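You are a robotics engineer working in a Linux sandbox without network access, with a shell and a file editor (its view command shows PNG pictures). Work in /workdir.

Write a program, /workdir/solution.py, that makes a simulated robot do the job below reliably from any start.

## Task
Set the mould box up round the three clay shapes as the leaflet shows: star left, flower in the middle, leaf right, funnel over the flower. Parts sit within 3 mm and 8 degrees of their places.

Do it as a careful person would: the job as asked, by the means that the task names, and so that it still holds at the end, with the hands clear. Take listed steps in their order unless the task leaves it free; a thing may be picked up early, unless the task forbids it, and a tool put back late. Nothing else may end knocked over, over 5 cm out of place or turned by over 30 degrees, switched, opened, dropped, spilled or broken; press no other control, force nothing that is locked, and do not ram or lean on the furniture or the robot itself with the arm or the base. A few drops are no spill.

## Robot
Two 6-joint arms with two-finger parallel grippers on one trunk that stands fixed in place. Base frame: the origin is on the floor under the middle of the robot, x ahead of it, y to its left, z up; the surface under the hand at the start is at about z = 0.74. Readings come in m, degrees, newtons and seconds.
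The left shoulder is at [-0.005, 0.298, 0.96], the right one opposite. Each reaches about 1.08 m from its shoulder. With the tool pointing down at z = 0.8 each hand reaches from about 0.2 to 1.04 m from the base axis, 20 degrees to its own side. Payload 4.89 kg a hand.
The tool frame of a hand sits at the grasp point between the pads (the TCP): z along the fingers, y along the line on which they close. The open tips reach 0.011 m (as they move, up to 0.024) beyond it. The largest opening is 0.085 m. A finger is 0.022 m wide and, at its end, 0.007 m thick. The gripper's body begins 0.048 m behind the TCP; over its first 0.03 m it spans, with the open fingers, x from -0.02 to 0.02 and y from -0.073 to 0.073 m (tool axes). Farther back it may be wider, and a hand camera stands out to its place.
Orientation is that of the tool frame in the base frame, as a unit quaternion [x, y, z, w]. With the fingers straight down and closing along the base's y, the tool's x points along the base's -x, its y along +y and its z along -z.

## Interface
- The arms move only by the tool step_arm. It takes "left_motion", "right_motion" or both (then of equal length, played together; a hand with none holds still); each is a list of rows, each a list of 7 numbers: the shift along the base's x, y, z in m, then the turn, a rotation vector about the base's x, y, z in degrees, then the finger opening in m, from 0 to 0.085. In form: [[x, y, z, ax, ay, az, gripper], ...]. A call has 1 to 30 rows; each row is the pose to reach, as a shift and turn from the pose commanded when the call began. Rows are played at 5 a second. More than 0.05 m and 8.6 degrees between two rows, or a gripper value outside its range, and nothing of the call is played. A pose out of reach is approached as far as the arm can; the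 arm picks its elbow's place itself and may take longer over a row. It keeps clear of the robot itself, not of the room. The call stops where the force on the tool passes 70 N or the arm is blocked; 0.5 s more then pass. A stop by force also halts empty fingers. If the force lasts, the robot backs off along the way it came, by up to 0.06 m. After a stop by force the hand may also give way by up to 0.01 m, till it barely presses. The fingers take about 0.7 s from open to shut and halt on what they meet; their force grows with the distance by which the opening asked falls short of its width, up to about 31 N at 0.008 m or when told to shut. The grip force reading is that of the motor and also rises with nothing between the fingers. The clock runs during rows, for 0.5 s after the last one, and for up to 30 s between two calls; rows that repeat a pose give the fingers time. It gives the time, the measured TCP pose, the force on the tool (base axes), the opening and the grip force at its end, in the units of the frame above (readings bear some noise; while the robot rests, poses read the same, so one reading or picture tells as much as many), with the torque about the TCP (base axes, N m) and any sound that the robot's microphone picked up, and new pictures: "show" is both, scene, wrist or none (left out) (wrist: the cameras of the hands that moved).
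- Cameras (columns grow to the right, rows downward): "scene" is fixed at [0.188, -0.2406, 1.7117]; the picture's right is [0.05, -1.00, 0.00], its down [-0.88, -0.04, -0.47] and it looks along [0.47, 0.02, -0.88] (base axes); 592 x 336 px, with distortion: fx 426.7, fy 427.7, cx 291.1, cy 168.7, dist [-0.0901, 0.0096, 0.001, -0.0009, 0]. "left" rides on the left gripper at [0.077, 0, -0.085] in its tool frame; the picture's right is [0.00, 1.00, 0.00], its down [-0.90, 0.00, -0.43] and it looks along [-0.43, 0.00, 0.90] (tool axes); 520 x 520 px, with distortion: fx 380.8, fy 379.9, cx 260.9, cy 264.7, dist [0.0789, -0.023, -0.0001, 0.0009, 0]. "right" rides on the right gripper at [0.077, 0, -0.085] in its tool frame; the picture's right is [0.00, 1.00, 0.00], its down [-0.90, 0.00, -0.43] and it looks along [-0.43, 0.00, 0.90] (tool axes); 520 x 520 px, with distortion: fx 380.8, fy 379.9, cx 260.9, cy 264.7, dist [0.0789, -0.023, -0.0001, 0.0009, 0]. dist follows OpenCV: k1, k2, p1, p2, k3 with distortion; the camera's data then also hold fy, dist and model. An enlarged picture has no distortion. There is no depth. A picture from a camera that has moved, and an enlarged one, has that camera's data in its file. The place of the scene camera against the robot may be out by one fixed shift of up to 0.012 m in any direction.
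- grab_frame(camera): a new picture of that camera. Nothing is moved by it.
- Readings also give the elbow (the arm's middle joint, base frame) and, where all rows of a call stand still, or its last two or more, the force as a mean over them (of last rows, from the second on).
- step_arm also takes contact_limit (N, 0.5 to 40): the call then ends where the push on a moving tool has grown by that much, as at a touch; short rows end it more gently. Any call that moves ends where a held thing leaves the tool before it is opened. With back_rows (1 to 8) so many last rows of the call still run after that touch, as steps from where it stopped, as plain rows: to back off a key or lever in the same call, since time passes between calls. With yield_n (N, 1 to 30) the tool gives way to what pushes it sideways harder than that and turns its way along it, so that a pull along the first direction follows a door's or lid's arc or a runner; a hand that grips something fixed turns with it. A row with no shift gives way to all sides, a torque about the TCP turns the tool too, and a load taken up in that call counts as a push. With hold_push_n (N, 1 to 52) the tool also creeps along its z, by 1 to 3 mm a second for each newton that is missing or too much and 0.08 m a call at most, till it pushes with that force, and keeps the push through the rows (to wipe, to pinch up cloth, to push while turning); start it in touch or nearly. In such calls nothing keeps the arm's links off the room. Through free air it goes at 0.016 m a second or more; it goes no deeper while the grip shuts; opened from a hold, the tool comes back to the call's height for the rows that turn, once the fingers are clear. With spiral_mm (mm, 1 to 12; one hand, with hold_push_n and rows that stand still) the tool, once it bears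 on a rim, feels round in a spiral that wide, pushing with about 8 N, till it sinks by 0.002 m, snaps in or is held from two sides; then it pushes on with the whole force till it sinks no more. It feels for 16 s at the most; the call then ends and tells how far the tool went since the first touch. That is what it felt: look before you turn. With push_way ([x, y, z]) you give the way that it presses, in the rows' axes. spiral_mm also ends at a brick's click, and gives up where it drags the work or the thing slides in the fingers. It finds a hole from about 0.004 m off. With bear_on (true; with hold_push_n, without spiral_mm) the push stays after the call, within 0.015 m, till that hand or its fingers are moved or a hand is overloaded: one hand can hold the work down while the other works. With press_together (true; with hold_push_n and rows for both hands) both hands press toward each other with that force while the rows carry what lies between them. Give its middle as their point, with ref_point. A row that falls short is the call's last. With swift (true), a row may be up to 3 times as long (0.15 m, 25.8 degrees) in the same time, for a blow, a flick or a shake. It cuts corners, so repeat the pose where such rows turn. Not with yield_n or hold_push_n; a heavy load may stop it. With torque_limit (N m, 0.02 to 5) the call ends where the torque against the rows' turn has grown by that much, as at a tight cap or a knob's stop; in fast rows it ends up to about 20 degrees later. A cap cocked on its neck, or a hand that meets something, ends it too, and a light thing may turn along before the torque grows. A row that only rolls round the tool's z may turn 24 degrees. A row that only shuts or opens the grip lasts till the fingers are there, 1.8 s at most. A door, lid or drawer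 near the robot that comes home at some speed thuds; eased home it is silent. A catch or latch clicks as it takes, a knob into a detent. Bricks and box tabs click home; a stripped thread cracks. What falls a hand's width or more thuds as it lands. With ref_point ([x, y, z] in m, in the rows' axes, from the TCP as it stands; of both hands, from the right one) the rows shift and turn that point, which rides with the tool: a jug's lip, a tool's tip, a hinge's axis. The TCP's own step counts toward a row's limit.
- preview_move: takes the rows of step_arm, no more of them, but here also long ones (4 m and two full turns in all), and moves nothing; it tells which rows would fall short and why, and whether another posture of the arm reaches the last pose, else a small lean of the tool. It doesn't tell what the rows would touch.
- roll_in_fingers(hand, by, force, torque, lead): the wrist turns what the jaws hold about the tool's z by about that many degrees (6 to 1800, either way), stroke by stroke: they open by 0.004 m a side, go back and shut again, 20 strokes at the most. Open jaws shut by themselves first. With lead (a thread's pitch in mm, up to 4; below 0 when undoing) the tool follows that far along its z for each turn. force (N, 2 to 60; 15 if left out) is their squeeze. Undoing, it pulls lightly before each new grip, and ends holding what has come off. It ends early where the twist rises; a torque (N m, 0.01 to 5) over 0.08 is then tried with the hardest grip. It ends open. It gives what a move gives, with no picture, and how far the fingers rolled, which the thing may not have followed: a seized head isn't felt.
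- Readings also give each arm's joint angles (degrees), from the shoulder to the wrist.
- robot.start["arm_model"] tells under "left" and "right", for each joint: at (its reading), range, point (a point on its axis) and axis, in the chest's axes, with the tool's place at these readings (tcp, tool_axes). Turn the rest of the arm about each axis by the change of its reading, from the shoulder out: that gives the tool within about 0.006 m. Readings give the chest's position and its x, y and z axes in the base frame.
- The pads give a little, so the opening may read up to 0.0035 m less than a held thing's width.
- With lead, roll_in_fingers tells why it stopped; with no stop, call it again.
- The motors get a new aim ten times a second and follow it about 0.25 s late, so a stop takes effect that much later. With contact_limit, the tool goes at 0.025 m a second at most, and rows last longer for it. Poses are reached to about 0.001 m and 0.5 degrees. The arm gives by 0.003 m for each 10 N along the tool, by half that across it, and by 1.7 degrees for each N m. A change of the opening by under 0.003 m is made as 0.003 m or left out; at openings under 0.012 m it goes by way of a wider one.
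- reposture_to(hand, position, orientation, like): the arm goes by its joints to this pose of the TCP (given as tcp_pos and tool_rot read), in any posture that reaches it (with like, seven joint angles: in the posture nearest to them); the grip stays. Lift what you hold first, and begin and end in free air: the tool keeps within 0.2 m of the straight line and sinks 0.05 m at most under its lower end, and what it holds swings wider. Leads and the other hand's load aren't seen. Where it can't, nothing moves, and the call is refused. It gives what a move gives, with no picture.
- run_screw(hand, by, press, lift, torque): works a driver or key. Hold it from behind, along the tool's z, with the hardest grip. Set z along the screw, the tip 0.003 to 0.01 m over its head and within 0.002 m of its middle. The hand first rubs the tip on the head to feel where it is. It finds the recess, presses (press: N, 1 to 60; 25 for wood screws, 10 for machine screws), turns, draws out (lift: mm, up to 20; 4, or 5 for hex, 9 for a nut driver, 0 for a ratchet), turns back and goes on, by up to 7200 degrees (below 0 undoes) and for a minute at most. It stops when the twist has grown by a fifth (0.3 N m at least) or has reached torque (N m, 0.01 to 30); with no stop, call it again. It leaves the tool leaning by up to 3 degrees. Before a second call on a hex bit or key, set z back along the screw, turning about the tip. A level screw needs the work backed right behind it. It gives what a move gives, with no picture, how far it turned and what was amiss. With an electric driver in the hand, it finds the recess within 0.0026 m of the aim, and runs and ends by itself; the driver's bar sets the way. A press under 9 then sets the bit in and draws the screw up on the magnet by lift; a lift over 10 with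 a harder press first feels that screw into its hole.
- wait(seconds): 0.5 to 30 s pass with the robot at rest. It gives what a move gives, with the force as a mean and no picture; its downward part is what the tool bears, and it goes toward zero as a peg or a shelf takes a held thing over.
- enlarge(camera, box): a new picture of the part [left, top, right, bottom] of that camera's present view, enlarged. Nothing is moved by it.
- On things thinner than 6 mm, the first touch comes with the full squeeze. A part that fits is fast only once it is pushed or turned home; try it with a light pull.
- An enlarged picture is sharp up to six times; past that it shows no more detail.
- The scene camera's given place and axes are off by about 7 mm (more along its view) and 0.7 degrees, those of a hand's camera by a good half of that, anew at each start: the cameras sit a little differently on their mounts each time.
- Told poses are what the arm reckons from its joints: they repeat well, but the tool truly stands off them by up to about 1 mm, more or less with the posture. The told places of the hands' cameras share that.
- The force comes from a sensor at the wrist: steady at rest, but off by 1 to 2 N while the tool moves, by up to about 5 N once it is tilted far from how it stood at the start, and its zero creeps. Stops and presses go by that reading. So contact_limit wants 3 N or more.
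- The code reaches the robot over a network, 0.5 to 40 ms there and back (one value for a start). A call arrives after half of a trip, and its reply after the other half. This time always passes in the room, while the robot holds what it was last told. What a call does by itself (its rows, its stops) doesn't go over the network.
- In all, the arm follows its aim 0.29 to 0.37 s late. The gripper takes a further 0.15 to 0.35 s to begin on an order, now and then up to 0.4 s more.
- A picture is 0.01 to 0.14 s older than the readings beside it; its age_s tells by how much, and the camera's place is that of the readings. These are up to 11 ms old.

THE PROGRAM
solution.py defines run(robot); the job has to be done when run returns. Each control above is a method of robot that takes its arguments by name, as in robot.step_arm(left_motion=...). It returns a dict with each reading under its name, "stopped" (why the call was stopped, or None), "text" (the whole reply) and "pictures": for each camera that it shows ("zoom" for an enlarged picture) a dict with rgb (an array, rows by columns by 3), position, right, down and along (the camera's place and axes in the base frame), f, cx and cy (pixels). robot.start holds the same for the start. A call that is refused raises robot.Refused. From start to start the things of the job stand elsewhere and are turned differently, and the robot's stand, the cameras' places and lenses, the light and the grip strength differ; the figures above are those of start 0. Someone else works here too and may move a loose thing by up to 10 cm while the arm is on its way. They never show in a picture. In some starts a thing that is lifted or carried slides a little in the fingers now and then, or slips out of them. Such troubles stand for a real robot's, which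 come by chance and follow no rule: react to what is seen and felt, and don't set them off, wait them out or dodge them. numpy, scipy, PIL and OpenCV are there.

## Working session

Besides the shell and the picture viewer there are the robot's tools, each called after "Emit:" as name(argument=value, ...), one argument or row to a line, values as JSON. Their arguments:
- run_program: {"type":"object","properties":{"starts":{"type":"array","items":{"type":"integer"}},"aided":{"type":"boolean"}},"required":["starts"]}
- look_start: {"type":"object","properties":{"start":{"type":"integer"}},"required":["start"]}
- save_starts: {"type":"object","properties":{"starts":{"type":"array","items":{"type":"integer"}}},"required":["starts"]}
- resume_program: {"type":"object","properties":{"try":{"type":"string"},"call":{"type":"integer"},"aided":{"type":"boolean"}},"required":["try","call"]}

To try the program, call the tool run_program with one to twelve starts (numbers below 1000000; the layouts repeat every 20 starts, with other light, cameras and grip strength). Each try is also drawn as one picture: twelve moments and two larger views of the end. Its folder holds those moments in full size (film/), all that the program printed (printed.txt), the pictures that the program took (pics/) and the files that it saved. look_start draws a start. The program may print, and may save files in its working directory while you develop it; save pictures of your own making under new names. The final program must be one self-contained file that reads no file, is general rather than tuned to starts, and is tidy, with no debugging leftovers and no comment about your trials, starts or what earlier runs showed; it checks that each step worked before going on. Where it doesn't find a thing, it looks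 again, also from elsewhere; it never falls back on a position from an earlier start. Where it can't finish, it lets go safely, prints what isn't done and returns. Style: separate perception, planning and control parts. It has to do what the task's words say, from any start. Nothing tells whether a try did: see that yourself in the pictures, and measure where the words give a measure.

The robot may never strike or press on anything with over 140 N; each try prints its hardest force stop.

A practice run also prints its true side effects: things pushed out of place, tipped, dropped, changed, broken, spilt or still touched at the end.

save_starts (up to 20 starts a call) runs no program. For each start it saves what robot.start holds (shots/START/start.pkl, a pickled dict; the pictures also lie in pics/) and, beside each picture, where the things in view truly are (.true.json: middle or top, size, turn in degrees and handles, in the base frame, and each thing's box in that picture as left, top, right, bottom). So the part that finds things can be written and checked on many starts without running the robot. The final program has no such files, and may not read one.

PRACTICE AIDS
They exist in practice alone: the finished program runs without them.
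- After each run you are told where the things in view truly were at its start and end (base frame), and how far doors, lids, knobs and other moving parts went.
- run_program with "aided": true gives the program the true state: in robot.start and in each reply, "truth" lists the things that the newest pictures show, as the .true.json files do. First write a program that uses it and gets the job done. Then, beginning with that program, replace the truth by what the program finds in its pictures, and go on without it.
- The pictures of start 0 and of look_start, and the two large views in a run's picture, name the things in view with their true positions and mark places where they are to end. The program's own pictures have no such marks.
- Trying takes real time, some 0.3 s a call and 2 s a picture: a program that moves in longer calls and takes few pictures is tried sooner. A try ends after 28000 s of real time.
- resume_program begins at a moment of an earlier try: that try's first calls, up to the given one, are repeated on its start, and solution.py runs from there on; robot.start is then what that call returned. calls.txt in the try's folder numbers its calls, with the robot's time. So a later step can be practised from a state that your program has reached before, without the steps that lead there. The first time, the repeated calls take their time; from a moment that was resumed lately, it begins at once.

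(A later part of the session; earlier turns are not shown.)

View /workdir/dev/m_scene0.png

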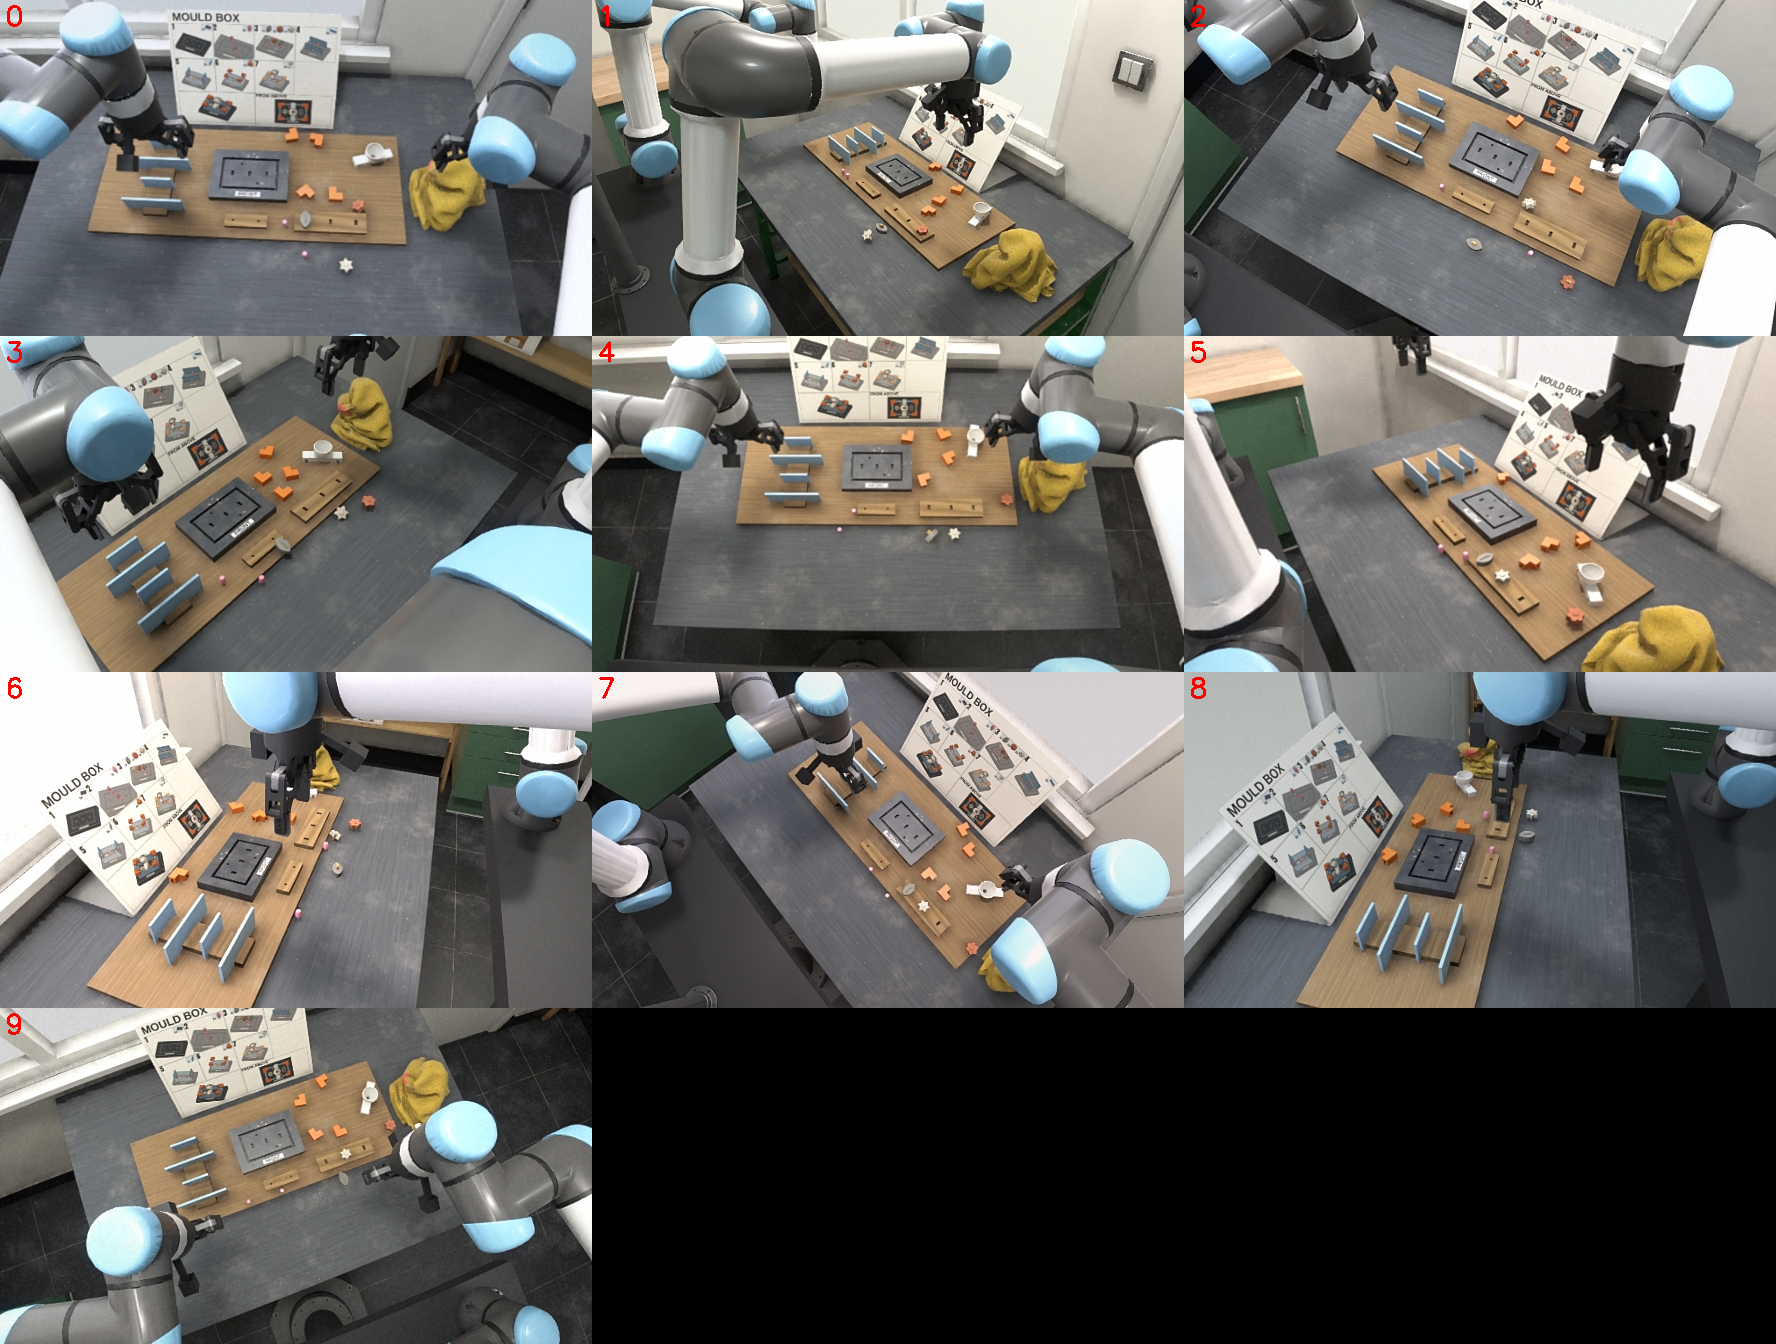

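View /workdir/dev/m_scene1.png

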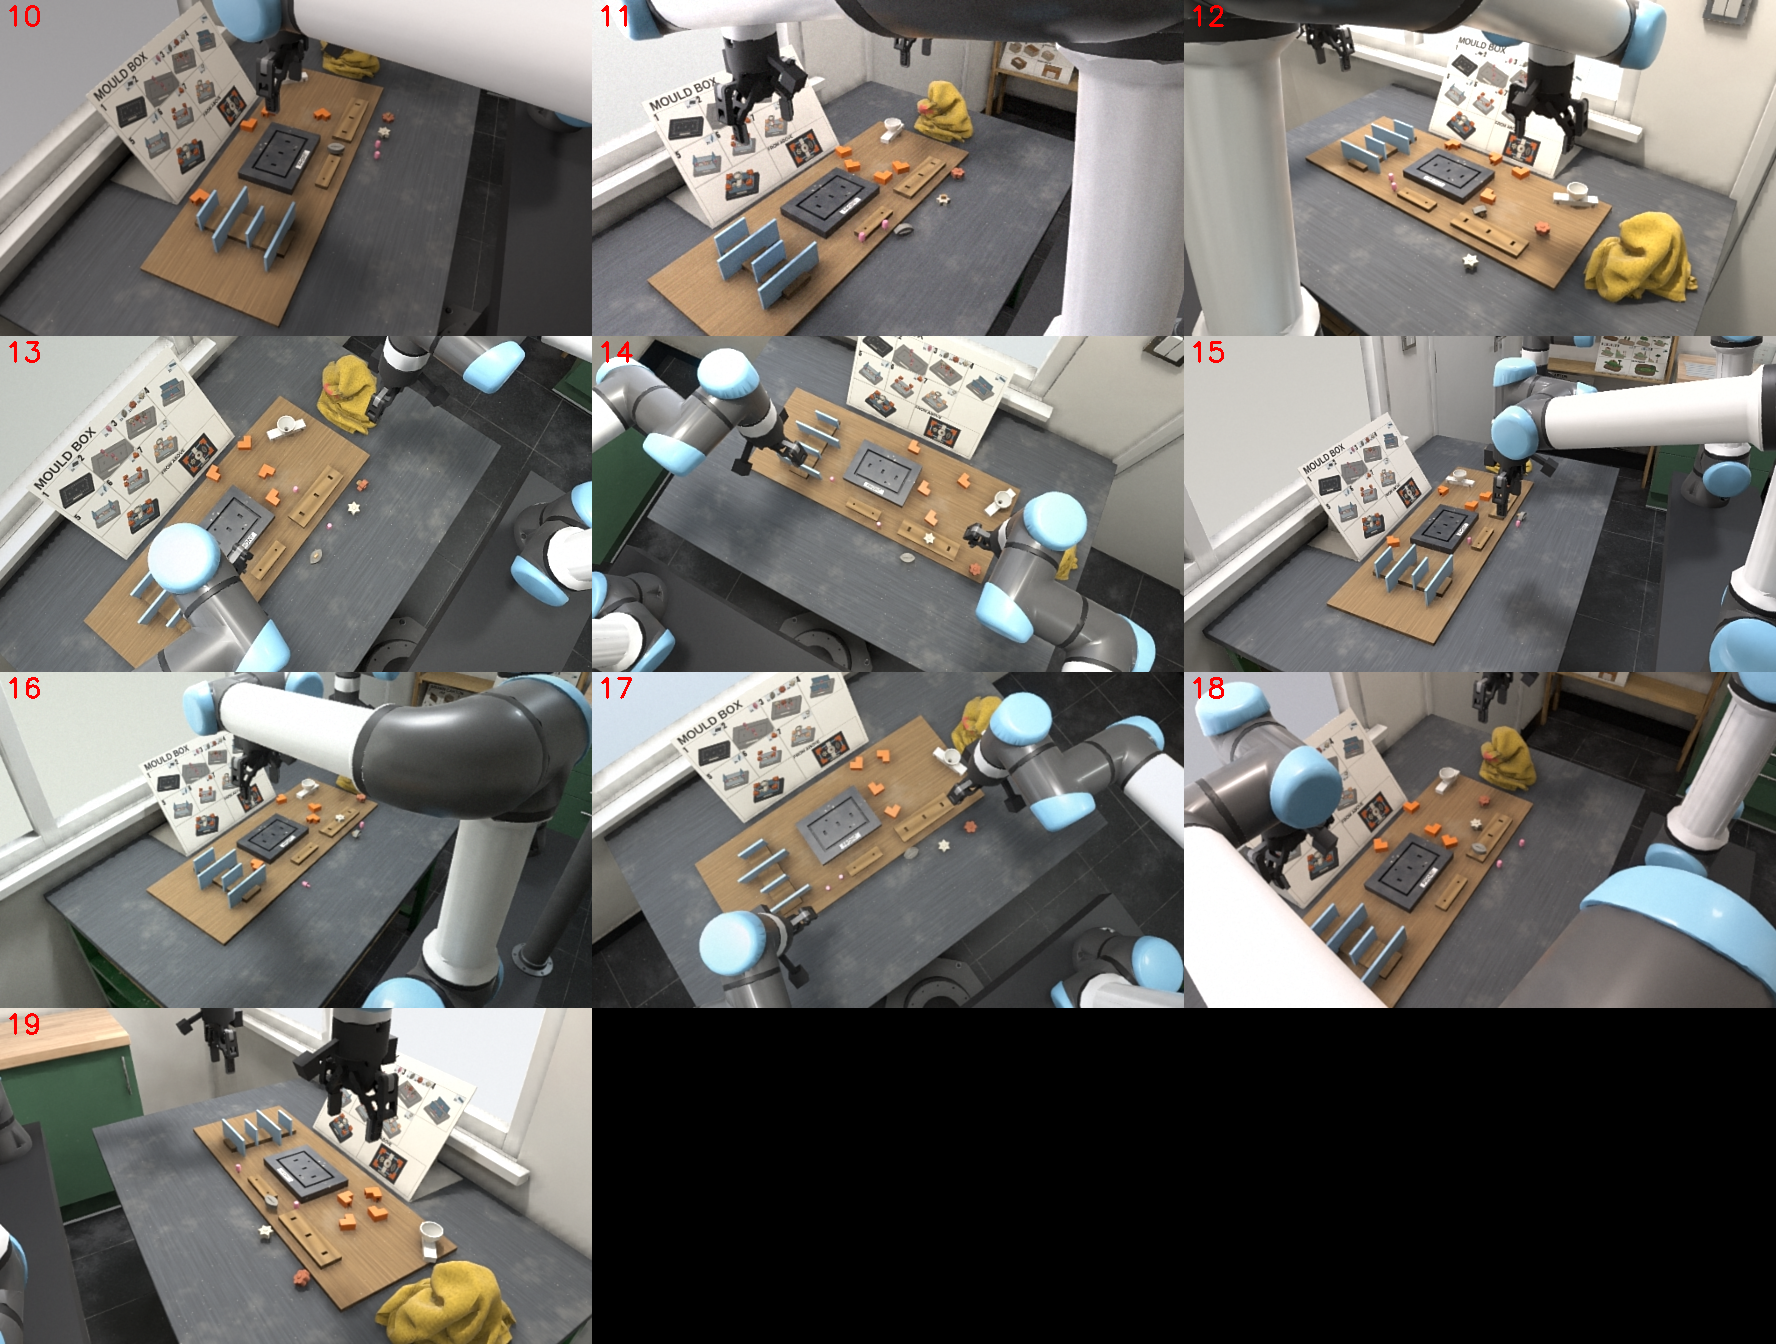

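```bash
cd /workdir; cat > dev/tab.py <<'E'
import json,glob
def truth(i):
    out=[]
    for c in ['scene','left','right']:
        for t in json.load(open(f'shots/{i}/pics/000_{c}.true.json'))['things']:
            if not any(o['name']==t['name'] and o['centre']==t['centre'] for o in out): out.append(t)
    return out
if __name__=='__main__':
  for i in range(20):
    T=truth(i)
    b=[t for t in T if 'base' in t['name']][0]
    print('==',i,b['centre'],b['yaw'],len(T))
    s=''
    for t in sorted(T,key=lambda t:t['name']):
        if 'base' in t['name']: continue
        c=t['centre']
        nm=t['name'].split()[-1] if 'wall' not in t['name'] else t['name'][0]+'w'
        s+=f"{nm}({1000*(c[0]-b['centre'][0]):.0f},{1000*(c[1]-b['centre'][1]):.0f},{1000*c[2]:.0f};{t.get('yaw',0):.0f}"+(f";T{t['tilt']}" if t.get('tilt') else '')+") "
    print(s)
E
python3 dev/tab.py
cat > solution.py <<'E'
import numpy as np, cv2
def run(robot):
    s=robot.start
    def save(r,name):
        for c,p in r['pictures'].items():
            cv2.imwrite(f'{name}_{c}.png',p['rgb'][:,:,::-1])
            print(name,c,p['rgb'].shape,{k:v for k,v in p.items() if k!='rgb'})
    r=robot.enlarge(camera='scene',box=[165,5,345,135]); save(r,'leaf'); print(r['text'])
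    r=robot.enlarge(camera='scene',box=[165,20,255,90]); save(r,'leaf1')
    r=robot.enlarge(camera='scene',box=[250,20,340,90]); save(r,'leaf2')
    r=robot.enlarge(camera='scene',box=[165,60,255,130]); save(r,'leaf3')
    r=robot.enlarge(camera='scene',box=[250,60,340,130]); save(r,'leaf4')
E
```

```text
== 0 [0.678, -0.13, 0.763] -90.0 16
flower(-75,-270,763;55;T34) star(-217,-235,751;156) leaf(-115,-140,765;-90) lw(-95,220,781;-90) lw(15,220,781;-90) clip(110,-163,761;80) clip(-42,-212,761;-90) clip(-43,-139,761;131) clip(124,-98,761;14) stud(-194,-141,752;-31) stud(-124,-92,764;-168) sw(70,220,781;-90) sw(-40,220,781;-90) bridge(66,-310,773;17) t-shirt(-11,-495,775;0) 
== 1 [0.728, 0.02, 0.763] -90.0 16
flower(-115,-260,765;-90) star(-236,-175,750;-11;T37) leaf(-187,-168,752;8;T180) lw(-95,220,781;-90) lw(15,220,781;-90) clip(18,-180,761;18) clip(102,-172,761;27) clip(-43,-203,761;-169) clip(126,-39,761;-166) stud(-142,114,764;-21) stud(-143,84,764;68) sw(70,220,781;-90) sw(-40,220,781;-90) bridge(67,-305,773;-75) t-shirt(-11,-495,775;0) 
== 2 [0.678, -0.08, 0.763] -90.0 16
flower(-196,-280,751;178;T180) star(-72,-126,762;31;T37) leaf(-213,-50,751;-2;T180) lw(-95,220,781;-90) lw(15,220,781;-90) clip(123,1,761;-18) clip(40,-130,761;-80) clip(114,-140,761;-101) clip(28,-212,761;-90) stud(-175,-177,752;54) stud(-127,81,764;-38) sw(70,220,781;-90) sw(-40,220,781;-90) bridge(104,-271,773;-171) t-shirt(-11,-495,775;0) 
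== 3 [0.628, 0.02, 0.763] -90.0 16
flower(-206,-263,751;-131) star(-176,-197,752;-151;T45) leaf(-151,-30,764;-93;T6) lw(-95,220,781;-90) lw(15,220,781;-90) board(-10,0,753;-90) clip(-43,-142,761;-90) clip(-11,-201,761;-121) clip(27,-142,761;-90) clip(84,-211,761;-56) stud(-170,53,752;16) stud(-118,113,764;75) sw(70,220,781;-90) sw(-40,220,781;-90) bridge(-29,-300,773;132) 
== 4 [0.678, -0.08, 0.763] -90.0 16
flower(-94,-351,763;-60) star(-186,-205,751;-52) leaf(-186,-143,752;-44;T90) lw(-95,220,781;-90) lw(15,220,781;-90) clip(-36,-131,761;-164) clip(111,-190,761;-66) clip(101,-86,761;-8) clip(32,-204,761;-155) stud(-177,96,752;59) stud(-129,59,764;146) sw(70,220,781;-90) sw(-40,220,781;-90) bridge(89,-276,773;81) t-shirt(-11,-495,775;0) 
== 5 [0.628, -0.03, 0.763] -90.0 16
flower(-63,-350,763;-151) star(-115,-200,765;-90) leaf(-115,-140,765;-90) lw(-95,220,781;-90) lw(15,220,781;-90) clip(106,-199,761;86) clip(-38,-193,761;-169) clip(121,109,761;-114) clip(37,-174,761;-153) stud(-141,-106,764;102) stud(-167,-45,752;25) sw(70,220,781;-90) sw(-40,220,781;-90) bridge(25,-302,773;149) t-shirt(-11,-495,775;0) 
== 6 [0.728, -0.03, 0.763] -90.0 16
flower(-218,-252,751;66) star(-177,-190,750;-133;T37) leaf(-214,-70,752;-163;T180) lw(-95,220,781;-90) lw(15,220,781;-90) clip(118,-216,761;-135) clip(-42,-212,761;-90) clip(35,-193,761;66) clip(122,83,761;88) stud(-167,-139,752;90) stud(-171,94,752;45) sw(70,220,781;-90) sw(-40,220,781;-90) bridge(-28,-355,773;103) t-shirt(-11,-495,775;0) 
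== 7 [0.628, 0.02, 0.763] -90.0 16
flower(-93,-366,763;85) star(-115,-200,765;-90) leaf(-115,-140,765;-90) lw(-95,220,781;-90) lw(15,220,781;-90) board(-10,0,753;-90) clip(-46,-146,761;178) clip(-42,-212,761;-90) clip(124,-115,761;-104) clip(95,-170,761;-93) stud(-170,-113,752;-73) stud(-157,-29,764;116) sw(70,220,781;-90) sw(-40,220,781;-90) bridge(43,-281,773;-136) 
== 8 [0.728, -0.08, 0.763] -90.0 16
flower(-115,-260,765;-90) star(-190,-232,751;6) leaf(-188,-139,751;-69) lw(-95,220,781;-90) lw(15,220,781;-90) clip(94,-132,761;-33) clip(-29,-136,761;-175) clip(117,9,761;-23) clip(28,-198,761;158) stud(-116,-57,764;-23) stud(-75,-188,764;41) sw(70,220,781;-90) sw(-40,220,781;-90) bridge(14,-324,773;-141) t-shirt(-11,-495,775;0) 
== 9 [0.728, -0.03, 0.763] -90.0 16
flower(-80,-358,763;115) star(-115,-200,765;-90) leaf(-175,-171,752;95;T32) lw(-95,220,781;-90) lw(15,220,781;-90) board(-10,0,753;-90) clip(-26,-143,761;-78) clip(-43,-212,761;-90) clip(84,-135,761;-11) clip(116,-222,761;-167) stud(-146,106,764;77) stud(-150,8,764;-141) sw(70,220,781;-90) sw(-40,220,781;-90) bridge(22,-331,773;-124) 
== 10 [0.678, -0.03, 0.763] -90.0 16
flower(-203,-256,751;-10;T180) star(-208,-184,751;0) leaf(-115,-70,763;110) lw(-95,220,781;-90) lw(15,220,781;-90) clip(-41,-179,761;60) clip(123,-74,761;-88) clip(112,187,761;77) clip(95,-140,761;92) stud(-204,-138,752;142) stud(-212,-100,752;32) sw(70,220,781;-90) sw(-40,220,781;-90) bridge(103,-303,773;-52) t-shirt(-11,-495,775;0) 
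== 11 [0.628, 0.02, 0.763] -90.0 16
flower(-182,-268,751;-95) star(-200,-163,751;-60;T180) leaf(-178,-25,752;58;T90) lw(-95,220,781;-90) lw(15,220,781;-90) board(-10,0,753;-90) clip(-43,-142,761;-90) clip(110,-175,761;-110) clip(-54,-202,761;-121) clip(50,-136,761;-127) stud(-149,-1,764;-4) stud(-132,57,764;-25) sw(70,220,781;-90) sw(-40,220,781;-90) bridge(61,-334,773;-172) 
== 12 [0.678, -0.03, 0.763] -90.0 16
flower(-45,-290,763;105) star(-202,-216,751;139) leaf(-75,-151,765;-69;T58) lw(-95,220,781;-90) lw(15,220,781;-90) clip(117,80,761;173) clip(-13,-133,761;-85) clip(117,-140,761;-14) clip(129,-50,761;84) stud(-100,103,764;-112) stud(-123,70,764;-173) sw(70,220,781;-90) sw(-40,220,781;-90) bridge(98,-302,773;28) t-shirt(-11,-495,775;0) 
== 13 [0.678, 0.02, 0.763] -90.0 16
flower(-187,-296,755;84;T90) star(-208,-231,751;154) leaf(-204,-78,752;1;T180) lw(-95,220,781;-90) lw(15,220,781;-90) clip(121,-205,761;-51) clip(-35,-133,761;-177) clip(21,-174,761;101) clip(126,-92,761;-170) stud(-186,-157,752;-146) stud(-65,-181,764;151) sw(70,220,781;-90) sw(-40,220,781;-90) bridge(57,-302,773;150) t-shirt(-11,-495,775;0) 
== 14 [0.678, 0.02, 0.763] -90.0 16
flower(-135,-346,763;-167) star(-115,-200,765;-90) leaf(-187,-170,751;23) lw(-95,220,781;-90) lw(15,220,781;-90) clip(85,-222,761;-104) clip(-57,-184,761;-100) clip(115,-49,761;-91) clip(13,-129,761;-97) stud(-141,-59,764;-120) stud(-84,120,764;-87) sw(70,220,781;-90) sw(-40,220,781;-90) bridge(72,-337,773;66) t-shirt(-11,-495,775;0) Traceback (most recent call last):
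  File "/workdir/dev/tab.py", line 11, in <module>
    b=[t for t in T if 'base' in t['name']][0]
      ~~~~~~~~~~~~~~~~~~~~~~~~~~~~~~~~~~~~~^^^
IndexError: list index out of range
```

Emit:
run_program(
  starts=[0],
  aided=true,
)

```text
start 0: the program ran to its end; ended at 0 s after 5 calls; force stops 0; side effects: none; picture: runs/003_start0/film.png
truly, at the start (base frame, m): cream clay star middle [0.461, -0.365, 0.751], turned 156.0 degrees; brown clay flower middle [0.603, -0.4, 0.763], turned 55.0 degrees; grey clay leaf middle [0.563, -0.27, 0.765], turned -90.0 degrees; pink key stud middle [0.484, -0.271, 0.752], turned -31.0 degrees; pink key stud middle [0.554, -0.222, 0.764], turned -168.0 degrees; long blue wall middle [0.583, 0.09, 0.781], turned -90.0 degrees; long blue wall middle [0.693, 0.09, 0.781], turned -90.0 degrees; short blue wall middle [0.748, 0.09, 0.781], turned -90.0 degrees; short blue wall middle [0.638, 0.09, 0.781], turned -90.0 degrees; orange corner clip middle [0.788, -0.293, 0.761], turned 80.0 degrees; orange corner clip middle [0.636, -0.342, 0.761], turned -90.0 degrees; orange corner clip middle [0.635, -0.269, 0.761], turned 131.0 degrees; orange corner clip middle [0.802, -0.228, 0.761], turned 14.0 degrees; white funnel bridge middle [0.744, -0.44, 0.773], turned 17.0 degrees; yellow t-shirt middle [0.667, -0.625, 0.775], its own corners (two of the hem, then the upper outer ends) [[0.587, -0.62, 0.742], [0.662, -0.602, 0.741], [0.684, -0.723, 0.741], [0.607, -0.552, 0.743]], the middle of its top edge [0.759, -0.677, 0.742], 17% lying open; black mould base middle [0.678, -0.13, 0.763], turned -90.0 degrees
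truly, at the end (base frame, m): cream clay star middle [0.461, -0.365, 0.751], turned 156.0 degrees; brown clay flower middle [0.603, -0.4, 0.763], turned 55.0 degrees; grey clay leaf middle [0.563, -0.27, 0.765], turned -90.0 degrees; pink key stud middle [0.484, -0.271, 0.752], turned -31.0 degrees; pink key stud middle [0.554, -0.222, 0.764], turned -168.0 degrees; long blue wall middle [0.583, 0.09, 0.781], turned -90.0 degrees; long blue wall middle [0.693, 0.09, 0.781], turned -90.0 degrees; short blue wall middle [0.748, 0.09, 0.781], turned -90.0 degrees; short blue wall middle [0.638, 0.09, 0.781], turned -90.0 degrees; orange corner clip middle [0.788, -0.293, 0.761], turned 80.0 degrees; orange corner clip middle [0.636, -0.342, 0.761], turned -90.0 degrees; orange corner clip middle [0.635, -0.269, 0.761], turned 131.0 degrees; orange corner clip middle [0.802, -0.228, 0.761], turned 14.0 degrees; white funnel bridge middle [0.744, -0.44, 0.773], turned 17.0 degrees; yellow t-shirt middle [0.667, -0.625, 0.775], its own corners (two of the hem, then the upper outer ends) [[0.587, -0.62, 0.742], [0.662, -0.602, 0.741], [0.684, -0.723, 0.741], [0.607, -0.552, 0.743]], the middle of its top edge [0.759, -0.677, 0.742], 17% lying open; black mould base middle [0.678, -0.13, 0.763], turned -90.0 degrees
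leaf zoom (335, 592, 3) {'position': array([ 0.188 , -0.2406,  1.7117]), 'right': array([ 0.0464, -0.9989,  0.    ]), 'down': array([-0.8822, -0.041 , -0.4691]), 'along': array([ 0.4686,  0.0218, -0.8832]), 'f': 1070.3, 'cx': 388.7, 'cy': 419.0, 'age_s': 0.029}
2.51 times; it has an f, cx and cy of its own
leaf1 zoom (335, 592, 3) {'position': array([ 0.188 , -0.2406,  1.7117]), 'right': array([ 0.0464, -0.9989,  0.    ]), 'down': array([-0.8822, -0.041 , -0.4691]), 'along': array([ 0.4686,  0.0218, -0.8832]), 'f': 1969.0, 'cx': 675.9, 'cy': 698.4, 'age_s': 0.036}
leaf2 zoom (335, 592, 3) {'position': array([ 0.188 , -0.2406,  1.7117]), 'right': array([ 0.0464, -0.9989,  0.    ]), 'down': array([-0.8822, -0.041 , -0.4691]), 'along': array([ 0.4686,  0.0218, -0.8832]), 'f': 1993.3, 'cx': 277.2, 'cy': 702.4, 'age_s': 0.032}
leaf3 zoom (335, 592, 3) {'position': array([ 0.188 , -0.2406,  1.7117]), 'right': array([ 0.0464, -0.9989,  0.    ]), 'down': array([-0.8822, -0.041 , -0.4691]), 'along': array([ 0.4686,  0.0218, -0.8832]), 'f': 2000.7, 'cx': 680.3, 'cy': 515.9, 'age_s': 0.019}
leaf4 zoom (335, 592, 3) {'position': array([ 0.188 , -0.2406,  1.7117]), 'right': array([ 0.0464, -0.9989,  0.    ]), 'down': array([-0.8822, -0.041 , -0.4691]), 'along': array([ 0.4686,  0.0218, -0.8832]), 'f': 2020.6, 'cx': 276.9, 'cy': 517.7, 'age_s': 0.026}
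```

```bash
cd /workdir; ls runs/003_start0 runs/003_start0/*/; cat runs/003_start0/calls.txt; python3 -c "
import cv2,numpy as np
d='runs/003_start0/'
a=[cv2.imread(d+f'leaf{i}_zoom.png') for i in (1,2,3,4)]
cv2.imwrite('dev/leaf.png',cv2.resize(np.vstack([np.hstack(a[:2]),np.hstack(a[2:])]),None,fx=1.4,fy=1.4,interpolation=cv2.INTER_CUBIC))
"
```

```text
runs/003_start0:
calls.txt
film
film.png
leaf1_zoom.png
leaf2_zoom.png
leaf3_zoom.png
leaf4_zoom.png
leaf_zoom.png
pics
printed.txt
solution.py

runs/003_start0/film/:
00_0s.png
01_0s.png
02_0s.png
03_0s.png
04_0s.png
05_0s.png
06_0s.png
07_0s.png
08_0s.png
09_0s.png
10_0s.png
11_0s.png

runs/003_start0/pics/:
000_left.json
000_left.png
000_right.json
000_right.png
000_scene.json
000_scene.png
001_zoom.json
001_zoom.png
002_zoom.json
002_zoom.png
003_zoom.json
003_zoom.png
004_zoom.json
004_zoom.png
005_zoom.json
005_zoom.png
1 0.0 s enlarge
2 0.1 s enlarge
3 0.1 s enlarge
4 0.1 s enlarge
5 0.2 s enlarge
```

View /workdir/dev/leaf.png

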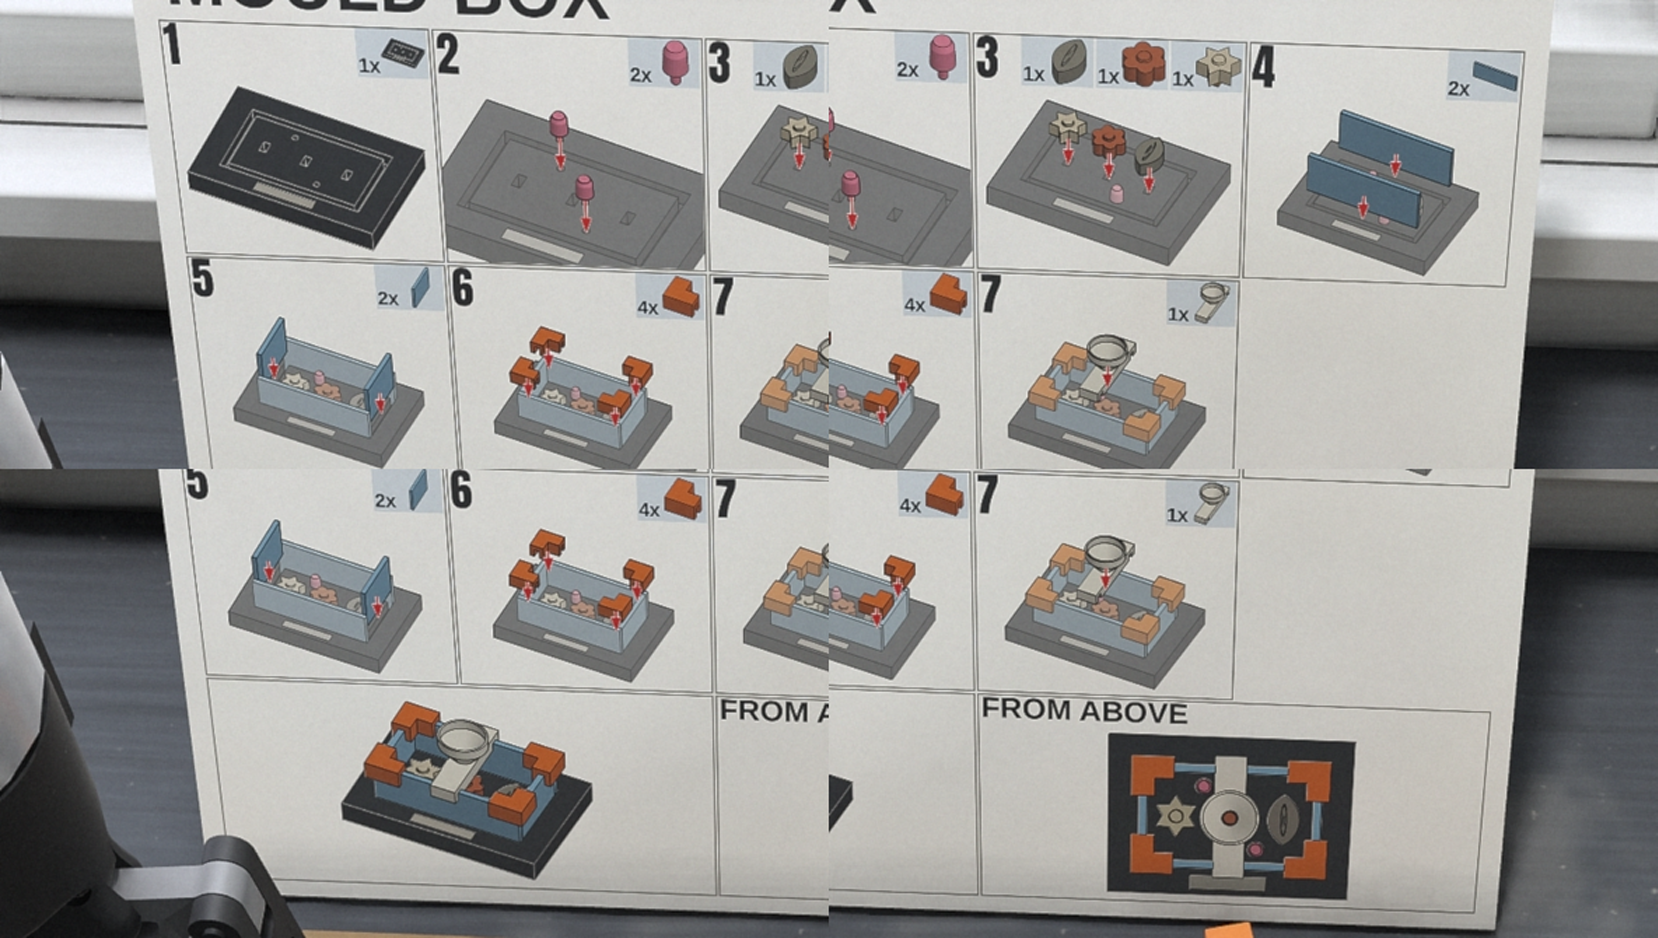

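View /workdir/runs/003_start0/film.png

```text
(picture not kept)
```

```bash
cd /workdir; cat > dev/tab2.py <<'E'
from tab import truth
for i in range(15,20):
    T=truth(i)
    b=[t for t in T if 'long' in t['name']]; b=min(b,key=lambda t:t['centre'][0]); bx,by=b['centre'][0]+.095,b['centre'][1]-.22
    print('==',i,round(bx,3),round(by,3),len(T))
    s=''
    for t in sorted(T,key=lambda t:t['name']):
        if 'wall' in t['name']: continue
        c=t['centre']
        nm=t['name'].split()[-1]
        s+=f"{nm}({1000*(c[0]-bx):.0f},{1000*(c[1]-by):.0f},{1000*c[2]:.0f};{t.get('yaw',0):.0f}"+(f";T{t['tilt']}" if t.get('tilt') else '')+") "
    print(s)
seen=set()
for i in range(20):
    for t in truth(i):
        if 'clay' in t['name'] or 'board' in t['name']:
            k=(t['name'],t['tilt'],tuple(t['foot_top_z']))
            if k not in seen: seen.add(k); print(i,t['name'],t['size'],t['tilt'],t['foot_top_z'],t['centre'][2], [x for x in t if x not in('name','size','tilt','foot_top_z','centre','yaw','box')])
E
cd dev; ln -sfn ../shots shots; python3 tab2.py; cd ..
cat > dev/lib0.py <<'E'
import numpy as np, cv2, pickle
from scipy.spatial.transform import Rotation as Rot
def down(yaw, pitch=0):
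    R0=np.array([[-1,0,0],[0,1,0],[0,0,-1.]])
    return Rot.from_euler('z',yaw,degrees=True).as_matrix()@Rot.from_euler('y',pitch,degrees=True).as_matrix()@R0
class Arm:
    def __init__(s,robot,side):
        s.r=robot; s.side=side; st=robot.start
        s.p=np.array(st[side+'_tcp_pos']); s.R=Rot.from_quat(st[side+'_tool_rot']).as_matrix(); s.g=min(.085,st[side+'_width']); s.last=st
    def go(s,p=None,R=None,g=None,step=0.04,astep=8,hold=1,**kw):
        p=s.p if p is None else np.array(p,float); R=s.R if R is None else R; g=s.g if g is None else g
        while True:
            d=p-s.p; rv=Rot.from_matrix(R@s.R.T).as_rotvec(degrees=True)
            n=max(1,int(np.ceil(max(np.linalg.norm(d)/step,np.linalg.norm(rv)/astep))))
            m=min(n,30-hold)
            rows=[list(d*k/n)+list(rv*k/n)+[g] for k in range(1,m+1)]
            rows+= [rows[-1]]*hold
            r=s.r.step_arm(**{s.side+'_motion':[[float(x) for x in row] for row in rows]},**kw)
            s.p=s.p+d*m/n; s.R=Rot.from_rotvec(rv*m/n,degrees=True).as_matrix()@s.R; s.g=g; s.last=r
            if r['stopped']:
                print('STOP',r['stopped']); s.p=np.array(r[s.side+'_tcp_pos']); s.R=Rot.from_quat(r[s.side+'_tool_rot']).as_matrix(); break
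            if m==n: break
        return r
    def look(s,target,dist,yaw=0,pitch=0):
        R=down(yaw,pitch); al=R@np.array([-0.43,0,0.9028]); cam=np.array(target)-al*dist
        return s.go(cam-R@np.array([0.077,0,-0.085]),R,hold=2)
def project(pic,P):
    d=np.atleast_2d(P)-pic['position']; z=d@pic['along']; x=d@pic['right']/z; y=d@pic['down']/z
    if pic.get('dist') is not None:
        k1,k2,p1,p2,k3=pic['dist']; r2=x*x+y*y; k=1+k1*r2+k2*r2*r2+k3*r2**3
        x,y=x*k+2*p1*x*y+p2*(r2+2*x*x), y*k+p1*(r2+2*y*y)+2*p2*x*y
    return np.stack([pic['f']*x+pic['cx'],pic.get('fy',pic['f'])*y+pic['cy']],1)
E
cat > dev/e1.py <<'E'
def run(robot):
    L=Arm(robot,'left'); R=Arm(robot,'right')
    out={}
    def shot(a,name,box=None):
        r=robot.grab_frame(camera=a.side) if box is None else robot.enlarge(camera=a.side,box=box)
        p=list(r['pictures'].values())[0]; out[name]=p; cv2.imwrite(name+'.png',p['rgb'][:,:,::-1])
        return r
    r=L.go(L.p+[0,.25,0]); print(r['text']); print(r.keys())
    B=np.array([0.678,-0.13,0.774])
    for yaw,pitch in [(0,25.5),(0,0)]:
        R.look(B,0.25,yaw,pitch); r=shot(R,f'base_{pitch:.0f}'); print(r['text'], r.keys())
        shot(R,f'basez_{pitch:.0f}',[130,130,390,390])
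    for nm,t in [('star',[.461,-.365,.755]),('flower',[.603,-.4,.763]),('leaf',[.563,-.27,.765]),('stud',[.484,-.271,.752]),('clip',[.636,-.342,.761]),('bridge',[.744,-.44,.773])]:
        for yaw,pitch in [(0,25.5),(0,-35)]:
            R.look(t,0.22,yaw,pitch); h=110 if nm=='bridge' else 55
            shot(R,f'{nm}_{pitch:.0f}',[260-h,264-h,260+h,264+h])
    pickle.dump(out,open('pics.pkl','wb'))
E
cat dev/lib0.py dev/e1.py > solution.py
```

```text
== 15 0.778 0.02 16
flower(-92,-313,763;141) star(-115,-200,765;-90) leaf(-183,-161,752;83;T90) board(-10,0,753;-90) clip(-21,-143,761;-94) clip(-43,-212,761;-90) clip(111,115,761;-142) clip(107,-184,761;-10) stud(-92,33,764;-176) stud(-189,-115,752;-71) bridge(78,-268,773;93) t-shirt(-11,-495,775;0) 
== 16 0.678 -0.03 16
base(0,0,763;-90) flower(-105,-352,763;-5) star(-115,-200,765;-90) leaf(-186,-182,752;104;T89) board(-10,0,753;-90) clip(-43,-152,761;78) clip(-4,-215,761;-109) clip(-43,131,761;11) clip(120,-183,761;-25) stud(-195,93,746;-80;T93) bridge(77,-289,773;177) t-shirt(-11,-495,775;0) 
== 17 0.728 -0.08 16
base(0,-0,763;-90) flower(-209,-287,751;58) star(-208,-197,751;176) leaf(-169,-115,750;-1;T43) clip(118,-138,761;-36) clip(-50,-141,761;-65) clip(28,-142,761;-90) clip(91,-210,761;57) stud(-120,72,764;-111) stud(-125,116,764;33) bridge(-27,-356,773;-74) t-shirt(-11,-495,775;0) 
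== 18 0.628 -0.08 16
base(0,-0,763;-90) flower(-41,-301,763;103) star(-65,-211,763;102) leaf(-115,-140,765;-90) clip(113,-28,761;-137) clip(127,-183,761;-99) clip(28,-142,761;-90) clip(-32,-130,761;-127) stud(-177,-135,752;102) stud(-196,-226,752;-124) bridge(97,-326,773;-178) t-shirt(-11,-495,775;0) 
== 19 0.728 -0.03 16
base(0,0,763;-90) flower(-181,-287,751;116;T40) star(-184,-140,751;52) leaf(-133,-70,764;-173;T5) board(-10,0,753;-90) clip(90,-160,761;156) clip(-21,-206,761;66) clip(28,-142,761;-90) clip(57,-217,761;-10) stud(-89,-108,764;5) stud(-139,94,764;-9) bridge(91,-341,773;-42) 
0 cream clay star [0.03, 0.035, 0.023] 0 [0.74, 0.763] 0.751 []
0 brown clay flower [0.033, 0.03, 0.023] 34 [0.743, 0.782] 0.763 []
0 grey clay leaf [0.025, 0.042, 0.023] 0 [0.754, 0.777] 0.765 []
1 cream clay star [0.03, 0.035, 0.023] 37 [0.732, 0.769] 0.75 []
1 brown clay flower [0.033, 0.03, 0.023] 0 [0.754, 0.777] 0.765 []
1 grey clay leaf [0.025, 0.042, 0.023] 180 [0.74, 0.763] 0.752 []
2 cream clay star [0.03, 0.035, 0.023] 37 [0.744, 0.781] 0.762 []
2 brown clay flower [0.033, 0.03, 0.023] 180 [0.74, 0.763] 0.751 []
3 cream clay star [0.03, 0.035, 0.023] 45 [0.728, 0.776] 0.752 []
3 brown clay flower [0.033, 0.03, 0.023] 0 [0.74, 0.763] 0.751 []
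3 grey clay leaf [0.025, 0.042, 0.023] 6 [0.75, 0.777] 0.764 []
3 mould parts board [0.76, 0.3, 0.026] 0 [0.74, 0.766] 0.753 []
4 brown clay flower [0.033, 0.03, 0.023] 0 [0.752, 0.775] 0.763 []
4 grey clay leaf [0.025, 0.042, 0.023] 90 [0.738, 0.767] 0.752 []
5 cream clay star [0.03, 0.035, 0.023] 0 [0.754, 0.777] 0.765 []
8 grey clay leaf [0.025, 0.042, 0.023] 0 [0.74, 0.763] 0.751 []
9 grey clay leaf [0.025, 0.042, 0.023] 32 [0.731, 0.773] 0.752 []
10 grey clay leaf [0.025, 0.042, 0.023] 0 [0.752, 0.775] 0.763 []
11 cream clay star [0.03, 0.035, 0.023] 180 [0.74, 0.763] 0.751 []
11 grey clay leaf [0.025, 0.042, 0.023] 90 [0.739, 0.766] 0.752 []
12 grey clay leaf [0.025, 0.042, 0.023] 58 [0.74, 0.789] 0.765 []
13 brown clay flower [0.033, 0.03, 0.023] 90 [0.733, 0.777] 0.755 []
16 grey clay leaf [0.025, 0.042, 0.023] 89 [0.736, 0.768] 0.752 []
17 grey clay leaf [0.025, 0.042, 0.023] 43 [0.733, 0.767] 0.75 []
18 cream clay star [0.03, 0.035, 0.023] 0 [0.752, 0.775] 0.763 []
19 brown clay flower [0.033, 0.03, 0.023] 40 [0.728, 0.774] 0.751 []
19 grey clay leaf [0.025, 0.042, 0.023] 5 [0.751, 0.777] 0.764 []
```

Emit:
run_program(
  starts=[0],
  aided=true,
)

```text
start 0: the program ran to its end; ended at 39 s after 31 calls; force stops 0; side effects: none; picture: runs/004_start0/film.png
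truly, at the start (base frame, m): cream clay star middle [0.461, -0.365, 0.751], turned 156.0 degrees; brown clay flower middle [0.603, -0.4, 0.763], turned 55.0 degrees; grey clay leaf middle [0.563, -0.27, 0.765], turned -90.0 degrees; pink key stud middle [0.484, -0.271, 0.752], turned -31.0 degrees; pink key stud middle [0.554, -0.222, 0.764], turned -168.0 degrees; long blue wall middle [0.583, 0.09, 0.781], turned -90.0 degrees; long blue wall middle [0.693, 0.09, 0.781], turned -90.0 degrees; short blue wall middle [0.748, 0.09, 0.781], turned -90.0 degrees; short blue wall middle [0.638, 0.09, 0.781], turned -90.0 degrees; orange corner clip middle [0.788, -0.293, 0.761], turned 80.0 degrees; orange corner clip middle [0.636, -0.342, 0.761], turned -90.0 degrees; orange corner clip middle [0.635, -0.269, 0.761], turned 131.0 degrees; orange corner clip middle [0.802, -0.228, 0.761], turned 14.0 degrees; white funnel bridge middle [0.744, -0.44, 0.773], turned 17.0 degrees; yellow t-shirt middle [0.667, -0.625, 0.775], its own corners (two of the hem, then the upper outer ends) [[0.587, -0.62, 0.742], [0.662, -0.602, 0.741], [0.684, -0.723, 0.741], [0.607, -0.552, 0.743]], the middle of its top edge [0.759, -0.677, 0.742], 17% lying open; black mould base middle [0.678, -0.13, 0.763], turned -90.0 degrees
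truly, at the end (base frame, m): brown clay flower middle [0.603, -0.4, 0.763], turned 55.0 degrees; grey clay leaf middle [0.563, -0.27, 0.765], turned -90.0 degrees; pink key stud middle [0.484, -0.271, 0.752], turned -31.0 degrees; pink key stud middle [0.554, -0.222, 0.764], turned -168.0 degrees; long blue wall middle [0.583, 0.09, 0.781], turned -90.0 degrees; long blue wall middle [0.693, 0.09, 0.781], turned -90.0 degrees; short blue wall middle [0.748, 0.09, 0.781], turned -90.0 degrees; short blue wall middle [0.638, 0.09, 0.781], turned -90.0 degrees; orange corner clip middle [0.788, -0.293, 0.761], turned 80.0 degrees; orange corner clip middle [0.636, -0.342, 0.761], turned -90.0 degrees; orange corner clip middle [0.635, -0.269, 0.761], turned 131.0 degrees; orange corner clip middle [0.802, -0.228, 0.761], turned 14.0 degrees; white funnel bridge middle [0.744, -0.44, 0.773], turned 17.0 degrees; yellow t-shirt middle [0.667, -0.625, 0.775], its own corners (two of the hem, then the upper outer ends) [[0.587, -0.62, 0.742], [0.662, -0.602, 0.741], [0.684, -0.723, 0.741], [0.607, -0.552, 0.743]], the middle of its top edge [0.759, -0.677, 0.742], 17% lying open; black mould base middle [0.678, -0.13, 0.763], turned -90.0 degrees; mould parts board middle [0.668, -0.13, 0.753], turned -90.0 degrees
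time: 2.2
left_tcp_pos: [0.5612, 0.2518, 1.069]
left_tool_rot: [0.0, 1.0, -0.001, 0.0]
left_ft_force: [0.3, -0.1, -0.1]
left_moment: [0.02, 0.0, 0.0]
left_width: 0.0851
left_grasp_force: 0.2
left_joint angles: [3.8, 3.5, 0.0, 97.2, 100.8, 89.9, 3.9]
left_elbow: [0.0859, 0.4111, 1.384]
right_tcp_pos: [0.5705, -0.5517, 1.0381]
right_tool_rot: [0.0, 1.0, 0.0, 0.001]
right_ft_force: [-1.2, -0.2, -0.6]
right_moment: [0.03, -0.17, 0.02]
right_width: 0.0851
right_grasp_force: 0.1
right_joint angles: [-29.2, 4.3, 0.0, 101.1, 105.4, 90.0, -29.3]
right_elbow: [0.0909, -0.4291, 1.3839]
left joints allow a turn about the tool's z of: [170.0, -170.0]
chest position: [-0.0, -0.0001, 0.9602]
chest axes: [[1.0, 0.0001, 0.0], [-0.0001, 1.0, 0.0], [0.0, 0.0, 1.0]]
dict_keys(['stopped', 'text', 'time', 'left_tcp_pos', 'left_tool_rot', 'left_ft_force', 'left_moment', 'left_width', 'left_grasp_force', 'left_joint angles', 'left_elbow', 'right_tcp_pos', 'right_tool_rot', 'right_ft_force', 'right_moment', 'right_width', 'right_grasp_force', 'right_joint angles', 'right_elbow', "left joints allow a turn about the tool's z of", 'chest position', 'chest axes', 'truth', 'pictures'])
taken dict_keys(['stopped', 'text', 'taken', 'truth', 'pictures'])
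taken dict_keys(['stopped', 'text', 'taken', 'truth', 'pictures'])
```

```bash
cd /workdir; python3 -c "
import cv2,numpy as np
d='runs/004_start0/'
r=lambda n: cv2.imread(d+n+'.png')
cv2.imwrite('dev/a.png',np.vstack([np.hstack([r('base_26'),r('basez_26'),r('basez_0')]),np.hstack([r('bridge_26'),r('bridge_-35'),r('base_0')])]))
N=['star','flower','leaf','stud','clip']
cv2.imwrite('dev/b.png',cv2.resize(np.vstack([np.hstack([r(n+'_26') for n in N]),np.hstack([r(n+'_-35') for n in N])]),None,fx=.7,fy=.7,interpolation=cv2.INTER_AREA))
"
```

```text
(no output)
```

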